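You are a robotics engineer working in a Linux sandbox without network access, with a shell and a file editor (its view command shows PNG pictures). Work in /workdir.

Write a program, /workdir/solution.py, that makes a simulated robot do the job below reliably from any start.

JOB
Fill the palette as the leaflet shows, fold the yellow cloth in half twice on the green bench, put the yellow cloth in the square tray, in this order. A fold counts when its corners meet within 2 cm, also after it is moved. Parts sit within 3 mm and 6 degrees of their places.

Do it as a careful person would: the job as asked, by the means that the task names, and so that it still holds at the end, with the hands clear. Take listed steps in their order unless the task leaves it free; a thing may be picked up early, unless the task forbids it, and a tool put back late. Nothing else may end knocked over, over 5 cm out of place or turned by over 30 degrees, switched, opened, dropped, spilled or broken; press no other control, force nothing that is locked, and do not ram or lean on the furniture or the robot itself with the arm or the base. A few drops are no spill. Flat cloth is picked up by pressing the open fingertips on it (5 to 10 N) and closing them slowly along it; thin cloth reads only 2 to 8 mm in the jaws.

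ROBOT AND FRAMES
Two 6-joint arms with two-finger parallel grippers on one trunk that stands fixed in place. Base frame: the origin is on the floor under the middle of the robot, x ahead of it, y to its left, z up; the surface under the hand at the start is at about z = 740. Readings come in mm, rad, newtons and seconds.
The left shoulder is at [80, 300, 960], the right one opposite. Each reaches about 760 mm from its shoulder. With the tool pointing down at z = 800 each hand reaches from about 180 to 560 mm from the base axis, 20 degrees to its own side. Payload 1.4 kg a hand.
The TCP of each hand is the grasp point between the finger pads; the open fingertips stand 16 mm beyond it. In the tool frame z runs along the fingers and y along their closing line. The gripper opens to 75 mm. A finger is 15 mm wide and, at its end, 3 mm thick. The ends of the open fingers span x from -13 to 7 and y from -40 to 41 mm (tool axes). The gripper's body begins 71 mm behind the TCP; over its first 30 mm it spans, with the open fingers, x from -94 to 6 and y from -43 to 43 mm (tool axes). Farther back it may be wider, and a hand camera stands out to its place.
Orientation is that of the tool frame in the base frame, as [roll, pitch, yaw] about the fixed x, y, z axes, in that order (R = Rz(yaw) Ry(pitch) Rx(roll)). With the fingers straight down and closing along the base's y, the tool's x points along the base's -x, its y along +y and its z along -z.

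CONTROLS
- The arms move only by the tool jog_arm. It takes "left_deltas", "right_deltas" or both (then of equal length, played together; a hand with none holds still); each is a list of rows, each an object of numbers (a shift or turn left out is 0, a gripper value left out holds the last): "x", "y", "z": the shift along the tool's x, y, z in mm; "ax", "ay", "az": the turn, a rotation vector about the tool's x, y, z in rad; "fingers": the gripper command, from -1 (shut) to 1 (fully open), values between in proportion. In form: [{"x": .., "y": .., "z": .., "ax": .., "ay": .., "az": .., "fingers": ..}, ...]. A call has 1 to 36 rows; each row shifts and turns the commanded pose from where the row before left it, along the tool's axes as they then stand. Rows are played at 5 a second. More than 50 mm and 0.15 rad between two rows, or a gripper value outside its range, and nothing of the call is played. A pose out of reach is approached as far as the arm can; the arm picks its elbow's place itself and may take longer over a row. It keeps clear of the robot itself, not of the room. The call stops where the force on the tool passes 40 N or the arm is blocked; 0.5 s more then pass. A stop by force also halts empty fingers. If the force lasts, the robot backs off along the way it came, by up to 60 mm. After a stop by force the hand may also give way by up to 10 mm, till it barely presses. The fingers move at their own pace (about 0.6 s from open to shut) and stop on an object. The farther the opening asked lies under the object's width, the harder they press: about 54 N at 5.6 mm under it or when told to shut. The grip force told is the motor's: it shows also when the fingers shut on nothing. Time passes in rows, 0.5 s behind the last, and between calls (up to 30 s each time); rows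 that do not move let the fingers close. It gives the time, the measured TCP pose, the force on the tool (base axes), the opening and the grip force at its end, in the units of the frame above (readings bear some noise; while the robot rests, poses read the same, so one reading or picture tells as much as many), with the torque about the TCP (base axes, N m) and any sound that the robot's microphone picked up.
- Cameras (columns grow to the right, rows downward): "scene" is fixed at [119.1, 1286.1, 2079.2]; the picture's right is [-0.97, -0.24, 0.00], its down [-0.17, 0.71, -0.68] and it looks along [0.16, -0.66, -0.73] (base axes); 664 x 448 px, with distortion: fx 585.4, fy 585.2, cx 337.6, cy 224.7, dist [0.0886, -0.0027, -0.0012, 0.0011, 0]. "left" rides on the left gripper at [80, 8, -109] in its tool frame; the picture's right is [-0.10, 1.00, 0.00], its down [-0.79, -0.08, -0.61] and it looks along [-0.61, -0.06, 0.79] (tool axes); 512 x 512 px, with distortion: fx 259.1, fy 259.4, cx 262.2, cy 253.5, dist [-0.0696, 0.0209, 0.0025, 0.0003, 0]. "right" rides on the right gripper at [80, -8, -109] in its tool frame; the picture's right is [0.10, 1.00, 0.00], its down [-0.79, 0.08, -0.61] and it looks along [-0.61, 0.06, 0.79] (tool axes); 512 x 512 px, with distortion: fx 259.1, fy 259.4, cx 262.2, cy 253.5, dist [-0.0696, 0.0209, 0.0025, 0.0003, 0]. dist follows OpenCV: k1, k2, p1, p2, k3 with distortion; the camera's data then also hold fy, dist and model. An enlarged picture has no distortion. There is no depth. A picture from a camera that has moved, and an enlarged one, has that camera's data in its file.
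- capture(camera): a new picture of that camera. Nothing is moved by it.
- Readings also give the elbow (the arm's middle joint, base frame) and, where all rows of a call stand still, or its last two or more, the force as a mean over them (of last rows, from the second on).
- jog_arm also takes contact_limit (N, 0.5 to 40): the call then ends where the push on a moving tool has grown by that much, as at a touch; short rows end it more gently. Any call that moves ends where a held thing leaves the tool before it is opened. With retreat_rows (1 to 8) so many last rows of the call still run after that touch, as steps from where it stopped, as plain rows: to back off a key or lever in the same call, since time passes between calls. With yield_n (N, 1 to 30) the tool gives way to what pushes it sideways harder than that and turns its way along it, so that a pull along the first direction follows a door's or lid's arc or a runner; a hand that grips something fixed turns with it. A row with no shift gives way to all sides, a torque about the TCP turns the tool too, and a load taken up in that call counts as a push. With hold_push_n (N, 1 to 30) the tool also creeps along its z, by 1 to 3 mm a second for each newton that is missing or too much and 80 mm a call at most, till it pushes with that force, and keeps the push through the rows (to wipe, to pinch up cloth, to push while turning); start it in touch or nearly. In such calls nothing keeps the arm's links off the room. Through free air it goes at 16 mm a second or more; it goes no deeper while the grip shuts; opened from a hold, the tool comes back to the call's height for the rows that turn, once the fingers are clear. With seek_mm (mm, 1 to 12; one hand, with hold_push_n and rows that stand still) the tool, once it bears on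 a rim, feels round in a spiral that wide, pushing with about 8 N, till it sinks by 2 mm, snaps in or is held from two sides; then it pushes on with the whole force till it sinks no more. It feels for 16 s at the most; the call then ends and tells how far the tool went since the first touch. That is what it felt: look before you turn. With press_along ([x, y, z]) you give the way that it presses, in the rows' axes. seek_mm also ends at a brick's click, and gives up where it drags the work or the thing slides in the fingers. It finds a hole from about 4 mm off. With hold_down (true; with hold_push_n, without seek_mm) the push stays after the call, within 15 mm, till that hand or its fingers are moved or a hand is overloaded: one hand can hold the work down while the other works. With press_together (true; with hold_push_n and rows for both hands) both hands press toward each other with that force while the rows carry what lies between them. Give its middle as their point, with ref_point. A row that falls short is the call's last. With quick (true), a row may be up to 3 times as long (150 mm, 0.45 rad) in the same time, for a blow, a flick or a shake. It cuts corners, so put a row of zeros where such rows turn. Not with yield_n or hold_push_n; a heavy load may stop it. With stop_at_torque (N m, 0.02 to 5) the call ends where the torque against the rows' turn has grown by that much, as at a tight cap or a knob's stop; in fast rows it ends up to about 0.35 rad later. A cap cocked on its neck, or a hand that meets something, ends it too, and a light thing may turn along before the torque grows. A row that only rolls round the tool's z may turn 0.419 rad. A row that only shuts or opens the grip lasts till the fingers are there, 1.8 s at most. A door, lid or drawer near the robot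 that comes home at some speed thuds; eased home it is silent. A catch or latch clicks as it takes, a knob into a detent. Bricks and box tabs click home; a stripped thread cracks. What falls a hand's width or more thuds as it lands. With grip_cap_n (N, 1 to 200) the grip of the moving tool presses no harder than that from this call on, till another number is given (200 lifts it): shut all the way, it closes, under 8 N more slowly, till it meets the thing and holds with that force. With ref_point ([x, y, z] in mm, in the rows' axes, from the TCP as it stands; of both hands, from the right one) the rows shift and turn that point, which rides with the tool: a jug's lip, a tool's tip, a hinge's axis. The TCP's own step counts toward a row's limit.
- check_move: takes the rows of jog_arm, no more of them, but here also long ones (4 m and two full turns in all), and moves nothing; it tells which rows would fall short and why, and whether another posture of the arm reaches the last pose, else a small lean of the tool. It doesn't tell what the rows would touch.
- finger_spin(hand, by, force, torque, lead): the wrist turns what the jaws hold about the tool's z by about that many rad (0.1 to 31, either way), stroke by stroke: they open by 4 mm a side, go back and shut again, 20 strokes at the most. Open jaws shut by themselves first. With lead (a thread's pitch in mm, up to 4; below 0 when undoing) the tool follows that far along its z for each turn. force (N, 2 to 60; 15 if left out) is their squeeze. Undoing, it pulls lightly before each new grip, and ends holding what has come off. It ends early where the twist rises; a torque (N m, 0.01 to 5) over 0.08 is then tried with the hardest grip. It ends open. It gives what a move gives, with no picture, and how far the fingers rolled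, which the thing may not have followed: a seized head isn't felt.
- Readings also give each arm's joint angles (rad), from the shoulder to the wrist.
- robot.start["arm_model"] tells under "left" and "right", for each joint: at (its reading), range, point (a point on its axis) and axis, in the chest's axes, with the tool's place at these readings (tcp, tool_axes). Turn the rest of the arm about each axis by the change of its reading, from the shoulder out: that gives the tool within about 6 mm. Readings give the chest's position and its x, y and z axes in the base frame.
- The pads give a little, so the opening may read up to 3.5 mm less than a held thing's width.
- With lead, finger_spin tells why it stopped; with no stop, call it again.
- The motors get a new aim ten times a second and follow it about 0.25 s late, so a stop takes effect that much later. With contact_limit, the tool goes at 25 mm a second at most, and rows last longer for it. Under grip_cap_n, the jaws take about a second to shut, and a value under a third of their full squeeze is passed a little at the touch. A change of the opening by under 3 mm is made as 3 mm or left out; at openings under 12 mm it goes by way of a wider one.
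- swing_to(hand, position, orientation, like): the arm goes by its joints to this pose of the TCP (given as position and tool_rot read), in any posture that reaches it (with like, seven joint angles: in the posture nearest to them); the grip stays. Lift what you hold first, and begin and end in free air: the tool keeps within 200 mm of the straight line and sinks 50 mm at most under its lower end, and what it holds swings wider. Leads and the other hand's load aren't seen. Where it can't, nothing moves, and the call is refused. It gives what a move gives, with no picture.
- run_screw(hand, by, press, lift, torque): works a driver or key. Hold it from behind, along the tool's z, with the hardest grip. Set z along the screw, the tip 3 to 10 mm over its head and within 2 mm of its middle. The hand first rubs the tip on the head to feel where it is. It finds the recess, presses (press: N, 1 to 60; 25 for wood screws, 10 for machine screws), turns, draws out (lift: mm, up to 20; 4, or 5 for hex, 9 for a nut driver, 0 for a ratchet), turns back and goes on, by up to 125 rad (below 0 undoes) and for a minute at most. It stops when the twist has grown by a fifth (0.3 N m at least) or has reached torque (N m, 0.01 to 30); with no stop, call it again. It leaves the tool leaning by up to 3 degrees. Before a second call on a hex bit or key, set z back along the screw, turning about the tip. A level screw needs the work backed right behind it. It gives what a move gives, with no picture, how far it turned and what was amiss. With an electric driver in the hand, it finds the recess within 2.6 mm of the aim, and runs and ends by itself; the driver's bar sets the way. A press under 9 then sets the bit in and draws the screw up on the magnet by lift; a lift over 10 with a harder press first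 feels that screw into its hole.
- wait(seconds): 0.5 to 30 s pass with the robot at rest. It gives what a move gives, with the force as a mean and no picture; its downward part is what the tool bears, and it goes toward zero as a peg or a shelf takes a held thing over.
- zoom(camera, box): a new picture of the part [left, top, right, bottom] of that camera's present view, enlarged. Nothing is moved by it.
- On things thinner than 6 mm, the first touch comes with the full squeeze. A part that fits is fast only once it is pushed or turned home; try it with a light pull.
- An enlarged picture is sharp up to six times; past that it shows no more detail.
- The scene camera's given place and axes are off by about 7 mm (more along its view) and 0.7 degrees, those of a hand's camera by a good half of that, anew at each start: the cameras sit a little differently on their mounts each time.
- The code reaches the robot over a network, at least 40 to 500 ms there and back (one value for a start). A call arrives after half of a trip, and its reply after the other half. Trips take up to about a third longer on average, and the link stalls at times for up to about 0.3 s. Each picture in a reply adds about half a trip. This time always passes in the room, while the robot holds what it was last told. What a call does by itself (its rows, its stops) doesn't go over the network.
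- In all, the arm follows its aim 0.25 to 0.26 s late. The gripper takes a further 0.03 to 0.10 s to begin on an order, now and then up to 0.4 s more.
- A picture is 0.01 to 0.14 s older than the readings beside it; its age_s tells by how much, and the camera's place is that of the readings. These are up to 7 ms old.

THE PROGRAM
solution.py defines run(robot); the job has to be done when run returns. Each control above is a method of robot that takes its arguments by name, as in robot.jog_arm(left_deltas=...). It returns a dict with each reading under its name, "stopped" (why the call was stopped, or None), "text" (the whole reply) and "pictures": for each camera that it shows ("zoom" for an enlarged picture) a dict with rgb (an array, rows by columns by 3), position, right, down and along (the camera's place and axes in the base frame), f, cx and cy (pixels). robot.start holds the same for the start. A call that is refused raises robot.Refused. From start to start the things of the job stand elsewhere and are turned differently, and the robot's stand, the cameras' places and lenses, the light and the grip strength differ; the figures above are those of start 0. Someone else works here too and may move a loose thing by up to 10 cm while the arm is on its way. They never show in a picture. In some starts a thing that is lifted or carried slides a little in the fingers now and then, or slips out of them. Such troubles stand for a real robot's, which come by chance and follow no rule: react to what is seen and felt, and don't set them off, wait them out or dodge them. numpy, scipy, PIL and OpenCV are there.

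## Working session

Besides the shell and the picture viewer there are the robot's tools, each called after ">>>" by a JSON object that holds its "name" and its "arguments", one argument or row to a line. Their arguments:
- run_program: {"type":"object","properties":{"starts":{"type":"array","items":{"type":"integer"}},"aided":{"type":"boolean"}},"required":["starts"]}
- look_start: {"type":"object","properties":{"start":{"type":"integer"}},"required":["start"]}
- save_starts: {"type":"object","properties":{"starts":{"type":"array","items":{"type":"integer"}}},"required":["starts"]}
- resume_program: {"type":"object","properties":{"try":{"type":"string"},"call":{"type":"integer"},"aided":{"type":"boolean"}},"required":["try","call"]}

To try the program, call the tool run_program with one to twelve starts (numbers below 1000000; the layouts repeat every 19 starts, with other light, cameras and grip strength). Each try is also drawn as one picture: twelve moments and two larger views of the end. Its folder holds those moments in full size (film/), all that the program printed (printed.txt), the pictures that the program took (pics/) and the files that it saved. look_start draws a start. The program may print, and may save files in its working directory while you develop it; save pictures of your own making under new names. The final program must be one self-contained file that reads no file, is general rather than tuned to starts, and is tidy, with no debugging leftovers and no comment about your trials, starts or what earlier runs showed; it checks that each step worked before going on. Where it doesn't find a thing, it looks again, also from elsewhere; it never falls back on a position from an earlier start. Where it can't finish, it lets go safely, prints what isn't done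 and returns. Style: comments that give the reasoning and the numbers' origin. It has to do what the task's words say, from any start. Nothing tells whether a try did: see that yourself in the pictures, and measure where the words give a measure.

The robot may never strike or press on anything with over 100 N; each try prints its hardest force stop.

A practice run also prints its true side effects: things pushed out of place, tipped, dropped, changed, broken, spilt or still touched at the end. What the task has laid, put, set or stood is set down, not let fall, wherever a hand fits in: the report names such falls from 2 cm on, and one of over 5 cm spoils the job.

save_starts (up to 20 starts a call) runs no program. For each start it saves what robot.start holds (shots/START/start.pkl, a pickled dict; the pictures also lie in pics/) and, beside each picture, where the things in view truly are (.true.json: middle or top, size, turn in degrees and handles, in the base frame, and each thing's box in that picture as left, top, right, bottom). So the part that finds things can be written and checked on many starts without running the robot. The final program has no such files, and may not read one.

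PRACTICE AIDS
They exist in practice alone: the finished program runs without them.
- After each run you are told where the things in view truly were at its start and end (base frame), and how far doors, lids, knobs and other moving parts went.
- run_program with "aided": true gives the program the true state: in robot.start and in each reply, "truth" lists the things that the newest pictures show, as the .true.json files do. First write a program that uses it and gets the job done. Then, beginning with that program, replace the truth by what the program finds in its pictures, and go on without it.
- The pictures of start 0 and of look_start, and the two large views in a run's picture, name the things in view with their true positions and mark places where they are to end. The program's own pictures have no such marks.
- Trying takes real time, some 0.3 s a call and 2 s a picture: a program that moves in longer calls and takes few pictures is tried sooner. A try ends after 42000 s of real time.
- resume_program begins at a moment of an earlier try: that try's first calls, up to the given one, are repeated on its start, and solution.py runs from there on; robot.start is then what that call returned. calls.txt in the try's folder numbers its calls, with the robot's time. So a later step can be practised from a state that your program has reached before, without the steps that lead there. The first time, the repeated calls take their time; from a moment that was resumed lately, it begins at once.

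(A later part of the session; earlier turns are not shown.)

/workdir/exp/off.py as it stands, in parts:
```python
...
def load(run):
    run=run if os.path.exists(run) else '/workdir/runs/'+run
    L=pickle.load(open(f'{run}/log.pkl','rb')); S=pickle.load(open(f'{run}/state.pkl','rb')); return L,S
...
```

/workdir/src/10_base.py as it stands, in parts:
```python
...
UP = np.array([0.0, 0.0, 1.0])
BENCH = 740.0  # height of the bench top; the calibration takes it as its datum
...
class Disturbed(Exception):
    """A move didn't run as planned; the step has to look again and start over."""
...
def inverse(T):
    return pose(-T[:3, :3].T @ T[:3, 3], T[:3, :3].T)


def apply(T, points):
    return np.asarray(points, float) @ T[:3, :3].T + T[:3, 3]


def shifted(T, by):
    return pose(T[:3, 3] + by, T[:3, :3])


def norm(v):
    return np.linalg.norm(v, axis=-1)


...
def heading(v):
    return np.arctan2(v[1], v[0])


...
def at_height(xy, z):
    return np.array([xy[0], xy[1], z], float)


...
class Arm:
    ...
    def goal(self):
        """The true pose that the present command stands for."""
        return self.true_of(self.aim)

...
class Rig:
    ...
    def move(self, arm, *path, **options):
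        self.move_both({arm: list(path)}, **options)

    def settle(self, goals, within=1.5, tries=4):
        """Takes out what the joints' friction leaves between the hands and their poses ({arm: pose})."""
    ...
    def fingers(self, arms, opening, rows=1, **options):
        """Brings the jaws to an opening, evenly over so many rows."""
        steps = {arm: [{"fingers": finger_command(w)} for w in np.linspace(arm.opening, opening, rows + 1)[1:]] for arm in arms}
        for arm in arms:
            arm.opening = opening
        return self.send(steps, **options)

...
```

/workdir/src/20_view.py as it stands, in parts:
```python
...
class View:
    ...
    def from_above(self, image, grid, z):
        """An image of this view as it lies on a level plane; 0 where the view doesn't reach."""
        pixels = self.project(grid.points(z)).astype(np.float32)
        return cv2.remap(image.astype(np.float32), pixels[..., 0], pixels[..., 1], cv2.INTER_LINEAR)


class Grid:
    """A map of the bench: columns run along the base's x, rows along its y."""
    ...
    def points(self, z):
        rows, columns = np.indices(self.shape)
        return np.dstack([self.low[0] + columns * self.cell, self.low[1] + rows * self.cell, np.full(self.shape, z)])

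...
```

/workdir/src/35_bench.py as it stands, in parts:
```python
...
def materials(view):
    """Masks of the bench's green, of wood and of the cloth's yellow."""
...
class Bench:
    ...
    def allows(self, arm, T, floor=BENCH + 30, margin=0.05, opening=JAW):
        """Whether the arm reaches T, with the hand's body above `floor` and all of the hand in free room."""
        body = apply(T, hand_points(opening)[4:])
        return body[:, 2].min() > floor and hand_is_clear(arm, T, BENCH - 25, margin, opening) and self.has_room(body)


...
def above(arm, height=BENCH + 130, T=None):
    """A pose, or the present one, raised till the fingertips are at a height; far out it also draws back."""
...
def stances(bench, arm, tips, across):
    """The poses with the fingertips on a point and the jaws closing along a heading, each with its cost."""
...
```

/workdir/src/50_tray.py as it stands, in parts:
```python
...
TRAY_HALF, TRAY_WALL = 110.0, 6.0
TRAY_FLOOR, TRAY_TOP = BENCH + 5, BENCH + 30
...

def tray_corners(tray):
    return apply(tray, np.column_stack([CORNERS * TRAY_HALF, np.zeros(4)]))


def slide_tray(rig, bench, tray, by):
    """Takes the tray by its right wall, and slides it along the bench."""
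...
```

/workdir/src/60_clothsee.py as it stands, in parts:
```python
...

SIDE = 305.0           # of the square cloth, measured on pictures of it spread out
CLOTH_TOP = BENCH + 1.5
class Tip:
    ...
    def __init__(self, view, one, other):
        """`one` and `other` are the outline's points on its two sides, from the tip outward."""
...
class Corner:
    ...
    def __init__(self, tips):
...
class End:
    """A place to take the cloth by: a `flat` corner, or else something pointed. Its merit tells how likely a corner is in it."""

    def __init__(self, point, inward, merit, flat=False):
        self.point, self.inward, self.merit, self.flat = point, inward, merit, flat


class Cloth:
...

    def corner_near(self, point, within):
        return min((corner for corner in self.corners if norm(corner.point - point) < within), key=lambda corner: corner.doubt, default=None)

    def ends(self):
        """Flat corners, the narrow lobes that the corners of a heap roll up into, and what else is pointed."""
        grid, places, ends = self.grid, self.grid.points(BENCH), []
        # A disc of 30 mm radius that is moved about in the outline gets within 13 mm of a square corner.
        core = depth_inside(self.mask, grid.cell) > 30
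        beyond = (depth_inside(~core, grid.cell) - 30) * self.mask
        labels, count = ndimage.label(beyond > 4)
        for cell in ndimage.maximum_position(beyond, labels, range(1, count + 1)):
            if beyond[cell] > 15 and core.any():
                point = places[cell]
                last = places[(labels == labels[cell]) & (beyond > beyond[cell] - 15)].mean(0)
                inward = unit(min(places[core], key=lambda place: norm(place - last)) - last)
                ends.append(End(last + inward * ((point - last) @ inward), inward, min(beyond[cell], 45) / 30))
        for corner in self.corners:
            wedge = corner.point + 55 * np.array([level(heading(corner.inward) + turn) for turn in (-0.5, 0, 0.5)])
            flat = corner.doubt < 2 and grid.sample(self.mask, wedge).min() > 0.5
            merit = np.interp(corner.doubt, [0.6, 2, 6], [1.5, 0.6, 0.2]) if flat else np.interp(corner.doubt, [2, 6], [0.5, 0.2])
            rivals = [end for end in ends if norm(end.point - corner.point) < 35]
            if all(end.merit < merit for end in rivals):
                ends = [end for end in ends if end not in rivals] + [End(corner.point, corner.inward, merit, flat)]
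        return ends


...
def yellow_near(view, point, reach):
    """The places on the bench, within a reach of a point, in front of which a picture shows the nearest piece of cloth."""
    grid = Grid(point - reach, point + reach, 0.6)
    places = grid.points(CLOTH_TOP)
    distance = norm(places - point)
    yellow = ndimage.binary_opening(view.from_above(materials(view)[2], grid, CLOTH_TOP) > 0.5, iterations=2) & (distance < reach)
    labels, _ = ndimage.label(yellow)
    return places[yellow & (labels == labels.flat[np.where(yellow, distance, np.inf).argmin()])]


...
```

View /workdir/v/a.png

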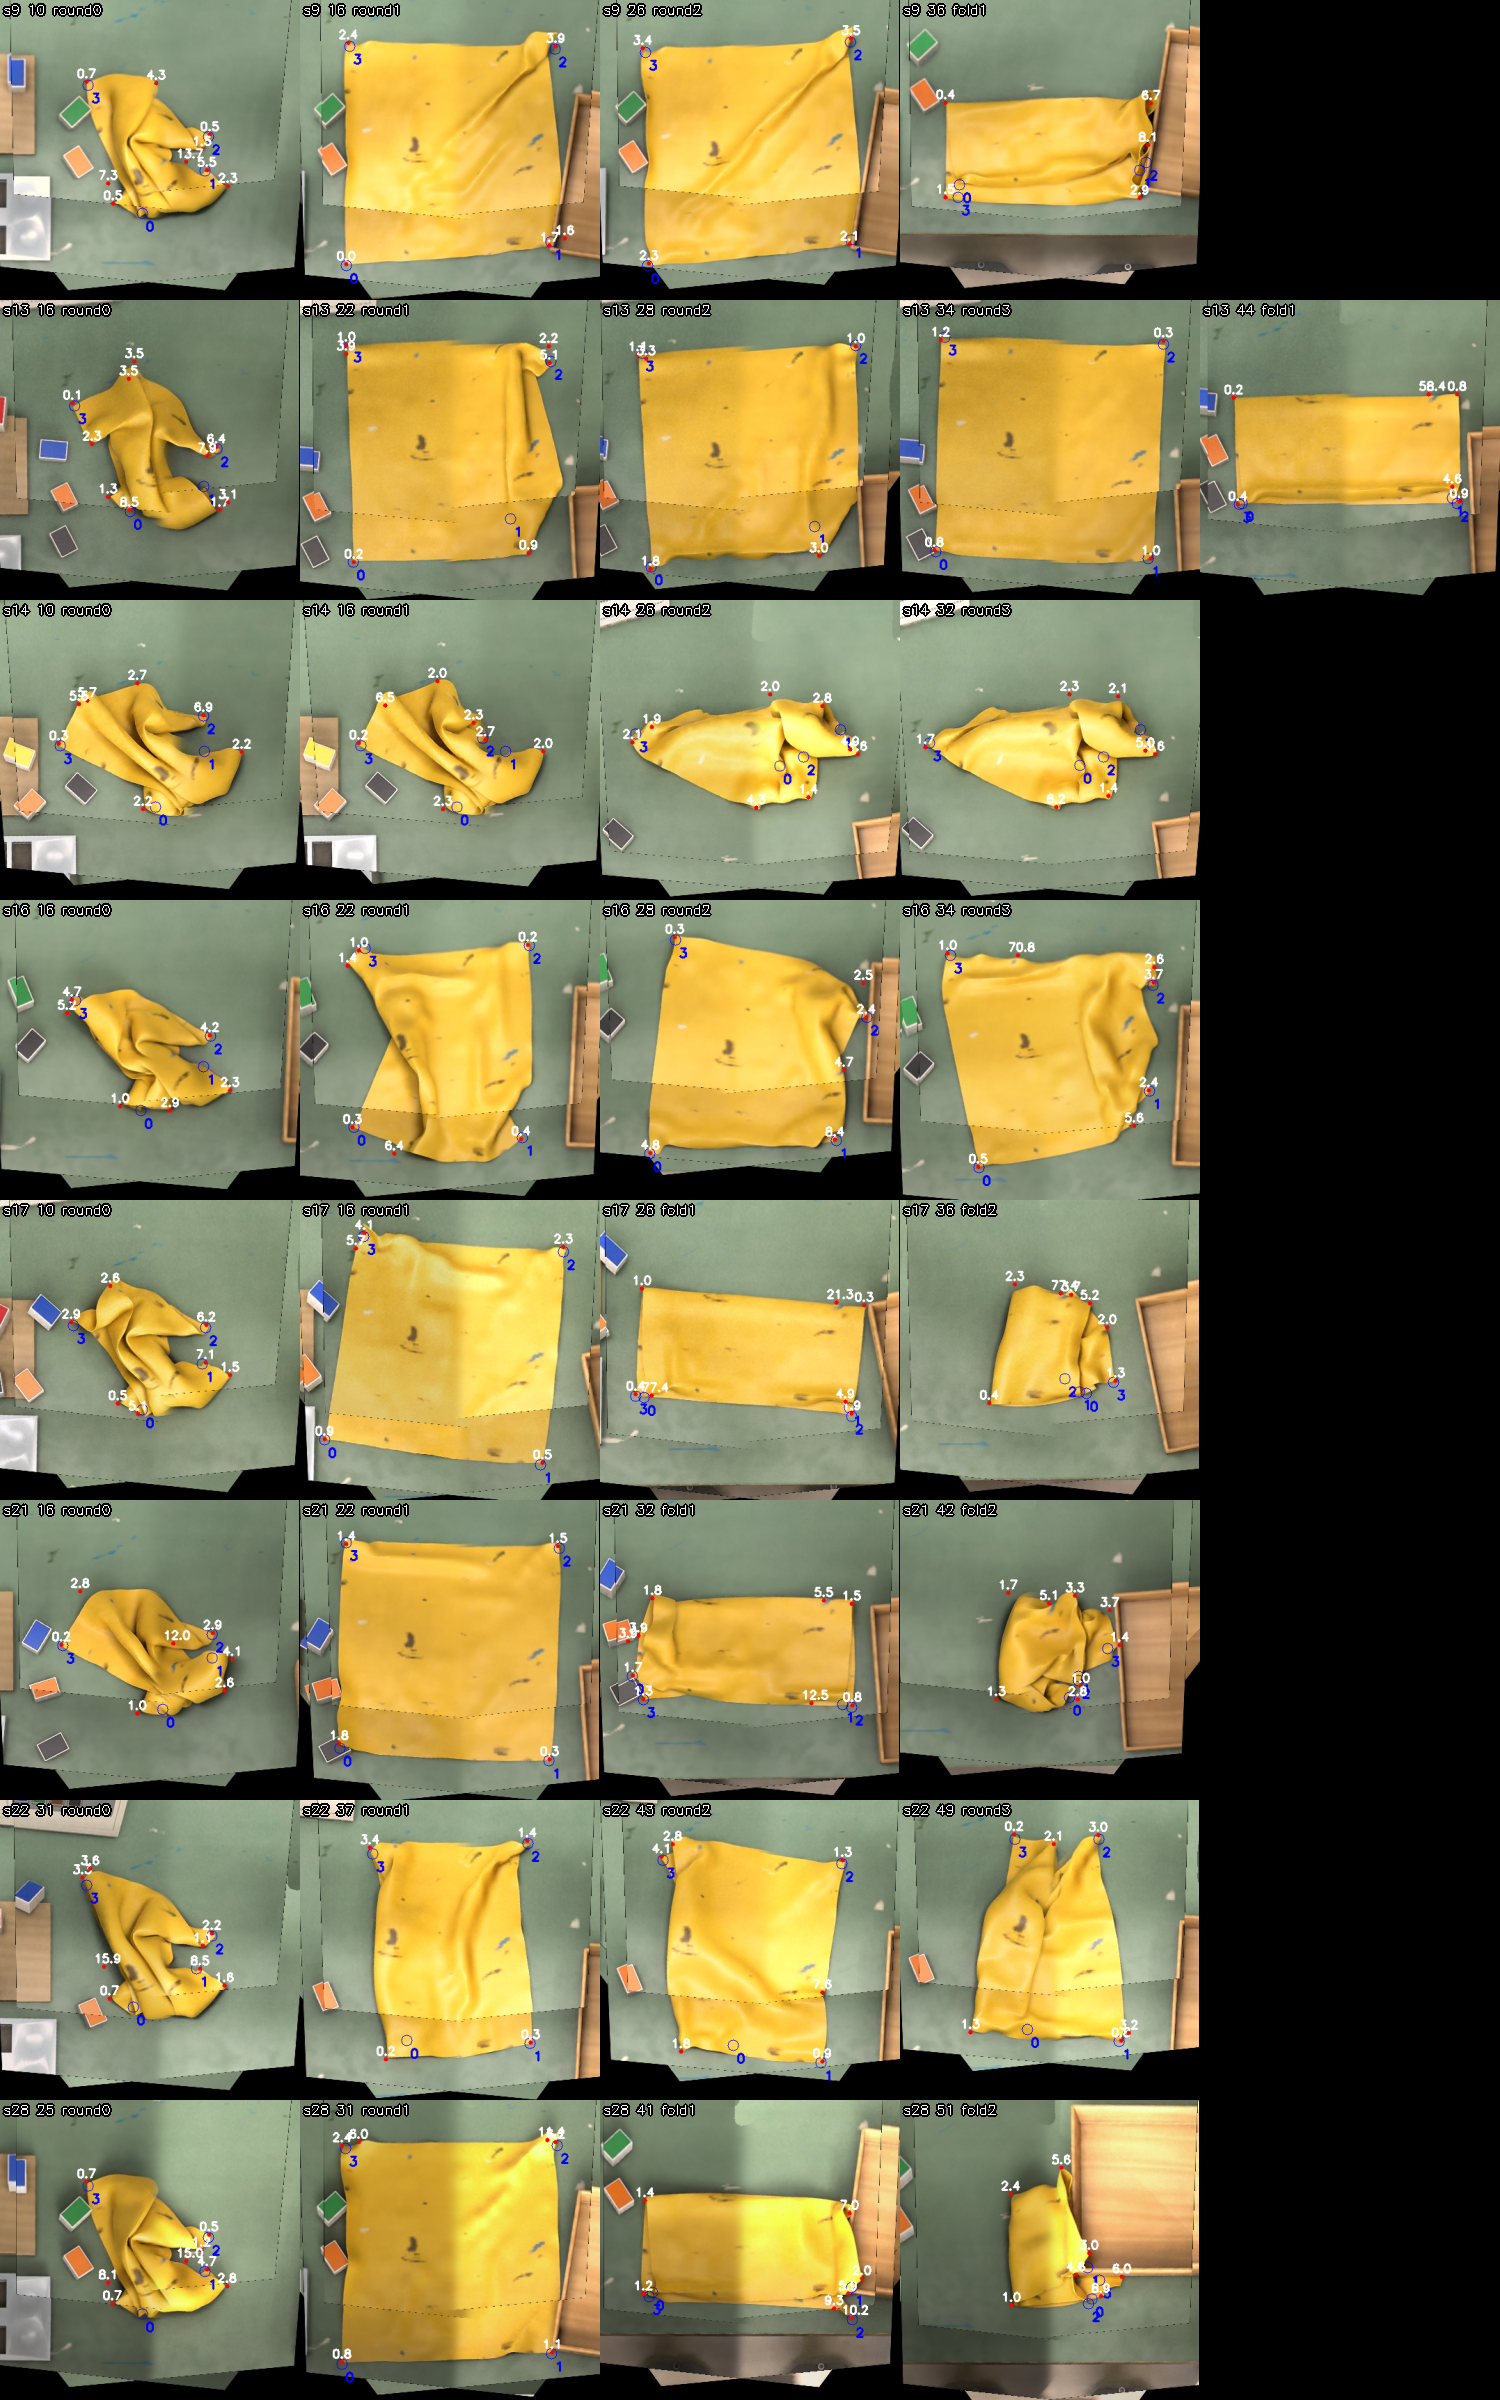

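```bash
cd /workdir && cp -r src src_028 && python3 - <<'EOF'
import re
p='src/50_tray.py'; s=open(p).read()
i=s.index('def tray_corners')
s=s[:i]+'''def slide_tray(rig, bench, tray, goal):
    """Takes the tray by its right wall, and slides it along the bench to another pose: sideways first, then in or out."""
    arm = rig.right
    wall = at_height(apply(tray, [0, TRAY_WALL / 2 - TRAY_HALF, 0]), TRAY_TOP - 14)
    moves = [T @ inverse(tray) for T in (shifted(goal, [tray[0, 3] - goal[0, 3], 0, 0]), goal)]
    ways = [(cost, T) for cost, T in stances(bench, arm, wall, heading(tray[:3, 1]))
            if all(bench.allows(arm, move @ T, BENCH + 25, 0.04) for move in moves)]
    if not ways:
        raise Disturbed("the hand can't get at the tray")
    T = min(ways, key=lambda way: way[0])[1]
    rig.move(arm, above(arm), above(arm, BENCH + 90, T), shifted(T, UP * 30), opening=26)
    rig.settle({arm: shifted(T, UP * 30)}, 2, 2)
    rig.move(arm, T, step=10)
    rig.fingers([arm], 0)
    held = 2 < arm.width < 10
    if held:
        rig.move(arm, *[move @ T for move in moves], step=15)
    rig.fingers([arm], 22)
    rig.move(arm, shifted(arm.pose, UP * 30), above(arm), step=25)
    if not held:
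        raise Disturbed("the jaws didn't close on the tray")
'''
open(p,'w').write(s)

p='src/60_clothsee.py'; s=open(p).read()
s=s.replace("SIDE = 305.0 ","SIDE = 308.0 ")
s=s.replace('''    def __init__(self, point, inward, merit, flat=False):
        self.point, self.inward, self.merit, self.flat = point, inward, merit, flat
''','''    def __init__(self, point, inward, merit, flat=False, height=0.0):
        self.point, self.inward, self.merit, self.flat, self.height = point, inward, merit, flat, max(height, 0)
''')
s=s.replace("[End(corner.point, corner.inward, merit, flat)]","[End(corner.point, corner.inward, merit, flat, corner.height)]")
s=s.replace('''    """The places on the bench, within a reach of a point, in front of which a picture shows the nearest piece of cloth."""
    grid = Grid(point - reach, point + reach, 0.6)
    places = grid.points(CLOTH_TOP)
    distance = norm(places - point)
    yellow = ndimage.binary_opening(view.from_above(materials(view)[2], grid, CLOTH_TOP) > 0.5, iterations=2) & (distance < reach)
''','''    """The places level with a point, and within a reach of it, at which a picture shows the nearest piece of cloth."""
    grid, z = Grid(point - reach, point + reach, 0.6), max(point[2], CLOTH_TOP)
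    places = grid.points(z)
    distance = norm(places - point)
    yellow = ndimage.binary_opening(view.from_above(materials(view)[2], grid, z) > 0.5, iterations=2) & (distance < reach)
''')
s=s.replace('''    def corner_near(self''','''    def lies_as(self, length, width):
        """Whether the outline fills a rectangle of about that size; the round of a fold adds some millimetres."""
        frame = self.frame()
        sides = np.sort(norm(frame[:2] - frame[1:3]))
        return np.abs(sides - [width + 5, length + 5]).max() < 25 and self.area > 0.8 * sides.prod()

    def corner_near(self''')
open(p,'w').write(s)
EOF
grep -n "def finger_points" -A6 src/45_fill.py; sed -n 29,75p src/45_fill.py; sed -n 215,246p src/30_calib.py
```

```text
11:def finger_points(opening):
12-    """Points on the last 26 mm of both fingers, in tool axes (see FINGER)."""
13-    return np.array([[x, side * (opening / 2 + y), 16 - back] for side in (-1, 1) for back in (0, 8, 16, 26)
14-                     for x in np.linspace(-4 - 0.8 * back, 6, 4) for y in (0, 2.5 + 0.15 * back)])
15-
16-
17-def nearest_twin(T, to):
class Filler:
    """Brings the pans into their wells with the left hand."""

    def __init__(self, rig, palette):
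        self.rig, self.arm, self.palette = rig, rig.left, palette
        self.bench, self.seated, self.loose = None, [], []
        self.held = None    # the held pan's pose in the tool's frame
        self.origin = None  # where it was taken from
        self.uncovered = 0  # how often the cloth was moved

    # ---- planning

    def gap(self, T, opening, own):
        """How far the fingers are from the other pans and the cloth at a pose; 0 where the hand can't go."""
        fingers = apply(T, finger_points(opening))
        local = apply(inverse(self.palette), fingers)
        floor = np.where(within(local[:, 0], local[:, 1], PALETTE_HALF), PALETTE_TOP - 2.5, BENCH + 1.5)
        if np.any(fingers[:, 2] < floor) or not self.bench.allows(self.arm, T, opening=opening):
            return 0.0
        others = [pan for pan in self.loose if pan is not own] + [Pan(seat(self.palette, colour)) for colour in self.seated]
        to_cloth = self.bench.grid.sample(self.bench.to_cloth, fingers[fingers[:, 2] < BENCH + 25]).min(initial=20)
        return min([to_cloth] + [pan.gap(fingers) for pan in others if norm(pan.middle - T[:3, 3]) < 90])

    def grips(self, pan, for_well):
        """Ways to pinch a pan by two opposite faces: (cost, the tool's pose in the pan's frame, the axis pinched)."""
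        for lean in np.arange(-0.35, 0.36, 0.05) if for_well else np.arange(-1.1, 1.11, 0.05):
            # A leant fingertip reaches deeper with one of its corners, which lie 5 mm off its middle.
            depth = GRIP_DEPTH - 5 * abs(np.sin(lean)) * for_well if pan.upright else min(PAN[pan.standing] / 2, 13)
            tips = pan.middle + pan.up * (PAN[pan.standing] / 2 - depth)
            for axis in {0, 1, 2} - {pan.standing}:
                for across in (pan.pose[:3, axis], -pan.pose[:3, axis]):
                    T = on_tips(tips, np.column_stack([np.cross(pan.up, across), across, -pan.up]) @ rot_y(lean))
                    gap = self.gap(T, PAN[axis] + 10, pan)
                    if gap > 1 and self.arm.slack(shifted(T, pan.up * 30)) > 0.03:
                        yield abs(lean) + self.strain(T, gap), inverse(pan.pose) @ T, axis

    def strain(self, T, gap):
        return 0.1 * max(0, 6 - gap) + 2 * max(0, 0.2 - self.arm.slack(T))

    def best_move(self, pan, goals, for_well):
        """The cheapest (grip, axis, goal) that takes a pan to one of goals(axis), or None."""
        moves = []
        for cost, grip, axis in self.grips(pan, for_well):
            for extra, goal in goals(axis):
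                gap = min(self.gap(goal @ grip, PAN[axis] + more, pan) for more in (0, 5))
                if gap > 1.5 and self.arm.slack(shifted(goal @ grip, UP * 25)) > 0.03:
                    moves.append((cost + extra + self.strain(goal @ grip, gap), grip, axis, goal))
                         for view, seen_as in sightings if view.arm is arm])
    colours = colours[colours.max(1) <= max(245, np.percentile(colours.max(1), 20))]
    arm.white_balance = np.median(colours[:, 1:2] / colours, axis=0).astype(np.float32)


def calibrate(rig):
    """Learns the true poses of both hands and their cameras from pictures of the palette; gives its pose."""
    for _ in range(3):
        rig.move(rig.right, parked(rig.right))
        sightings, views, tips = [first_sighting(rig)], [], {}
        palette = adjust(rig.arms, sightings, tips)
        for arm in rig.arms:
            for T in calibration_poses(arm, palette, 7):
                rig.play({arm: [T]})
                views.append(rig.look(arm))
                seen_as = search_palette(views[-1], near=palette)
                if seen_as is not None:
                    sightings.append((views[-1], seen_as))
                    palette = adjust(rig.arms, sightings, tips)
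            tips[arm] = fingertips([view for view in views if view.arm is arm])
            rig.move(arm, parked(arm))
        # The early pictures were read with the errors unknown; now they are read again.
        sightings = [(view, fit_palette(view, palette, rough=True)) for view in views]
        sightings = [(view, seen_as) for view, seen_as in sightings if seen_as is not None]
        if min(sum(view.arm is arm for view, _ in sightings) for arm in rig.arms) >= 5:
            palette = adjust(rig.arms, sightings, tips)
            # Misses of twice the joints' play mean that the palette was moved meanwhile.
            if np.std([sighting_miss(view.arm, view.read, palette, seen_as) for view, seen_as in sightings]) < 2:
                for arm in rig.arms:
                    balance_white(arm, sightings)
                return palette
    raise GiveUp("the pictures of the palette don't agree")
```

```bash
cd /workdir && python3 - <<'EOF'
import pickle,numpy as np
L=pickle.load(open('exp/lay.pkl','rb'))
print(type(L), list(L.keys())[:3] if isinstance(L,dict) else len(L))
x=L[0]
for k,v in (x.items() if isinstance(x,dict) else enumerate(x)): print(k,str(v)[:260])
EOF
```

```text
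<class 'dict'> [0, 1, 2]
china palette {'name': 'china palette', 'centre': [254.0, 324.0, 748.0], 'size': [200.0, 120.0, 16.0], 'yaw': -87.0, 'tilt': 0, 'foot_top_z': [740.0, 756.0], 'box': [200, 62, 370, 174]}
yellow paint pan {'name': 'yellow paint pan', 'centre': [501.0, 333.0, 749.0], 'size': [26.0, 38.0, 18.0], 'yaw': 176.0, 'tilt': 0, 'foot_top_z': [740.0, 758.0], 'box': [277, 256, 299, 272]}
orange paint pan {'name': 'orange paint pan', 'centre': [309.0, 170.0, 749.0], 'size': [26.0, 38.0, 18.0], 'yaw': 100.0, 'tilt': 0, 'foot_top_z': [740.0, 758.0], 'box': [167, 151, 195, 182]}
red paint pan {'name': 'red paint pan', 'centre': [450.0, 298.0, 758.0], 'size': [26.0, 38.0, 18.0], 'yaw': 0.0, 'tilt': 0, 'foot_top_z': [749.0, 767.0], 'box': [258, 236, 280, 254]}
purple paint pan {'name': 'purple paint pan', 'centre': [443.0, 368.0, 758.0], 'size': [26.0, 38.0, 18.0], 'yaw': 105.0, 'tilt': 0, 'foot_top_z': [749.0, 767.0], 'box': [299, 228, 318, 254]}
blue paint pan {'name': 'blue paint pan', 'centre': [463.0, 200.0, 755.0], 'size': [26.0, 38.0, 18.0], 'yaw': -171.0, 'tilt': 19, 'foot_top_z': [740.0, 770.0], 'box': [202, 242, 227, 260]}
green paint pan {'name': 'green paint pan', 'centre': [395.0, 299.0, 758.0], 'size': [26.0, 38.0, 18.0], 'yaw': 86.0, 'tilt': 0, 'foot_top_z': [749.0, 767.0], 'box': [260, 205, 277, 230]}
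brown paint pan {'name': 'brown paint pan', 'centre': [467.0, 443.0, 758.0], 'size': [26.0, 38.0, 18.0], 'yaw': 19.0, 'tilt': 0, 'foot_top_z': [749.0, 767.0], 'box': [477, 278, 509, 296]}
black paint pan {'name': 'black paint pan', 'centre': [366.0, 158.0, 749.0], 'size': [26.0, 38.0, 18.0], 'yaw': -22.0, 'tilt': 0, 'foot_top_z': [740.0, 758.0], 'box': [168, 188, 195, 214]}
yellow cloth {'name': 'yellow cloth', 'centre': [393.0, 13.0, 759.0], 'corners': [[503.0, 65.0, 748.0], [457.0, 156.0, 741.0], [314.0, 14.0, 752.0], [396.0, -97.0, 751.0]], 'top_z': 791.0, 'own_corners': [[321.0, 6.0, 741.0], [405.0, -57.0, 741.0], [456.0, -59.0, 741.0], [
green bench {'name': 'green bench', 'top': [550.0, 250.0, 740.0], 'size': [1380.0, 800.0], 'yaw': -90.0}
square tray {'name': 'square tray', 'top': [305.0, -291.0, 745.0], 'size': [220.0, 220.0, 30.0], 'yaw': -82.0, 'centre': [305.0, -291.0, 755.0], 'tilt': 0, 'foot_top_z': [740.0, 770.0], 'box': [-3, 202, 15, 232]}
pan board {'name': 'pan board', 'centre': [415.0, 330.0, 744.0], 'size': [240.0, 140.0, 9.0], 'yaw': -90.0, 'tilt': 0, 'foot_top_z': [740.0, 749.0], 'box': [211, 182, 365, 258]}
```

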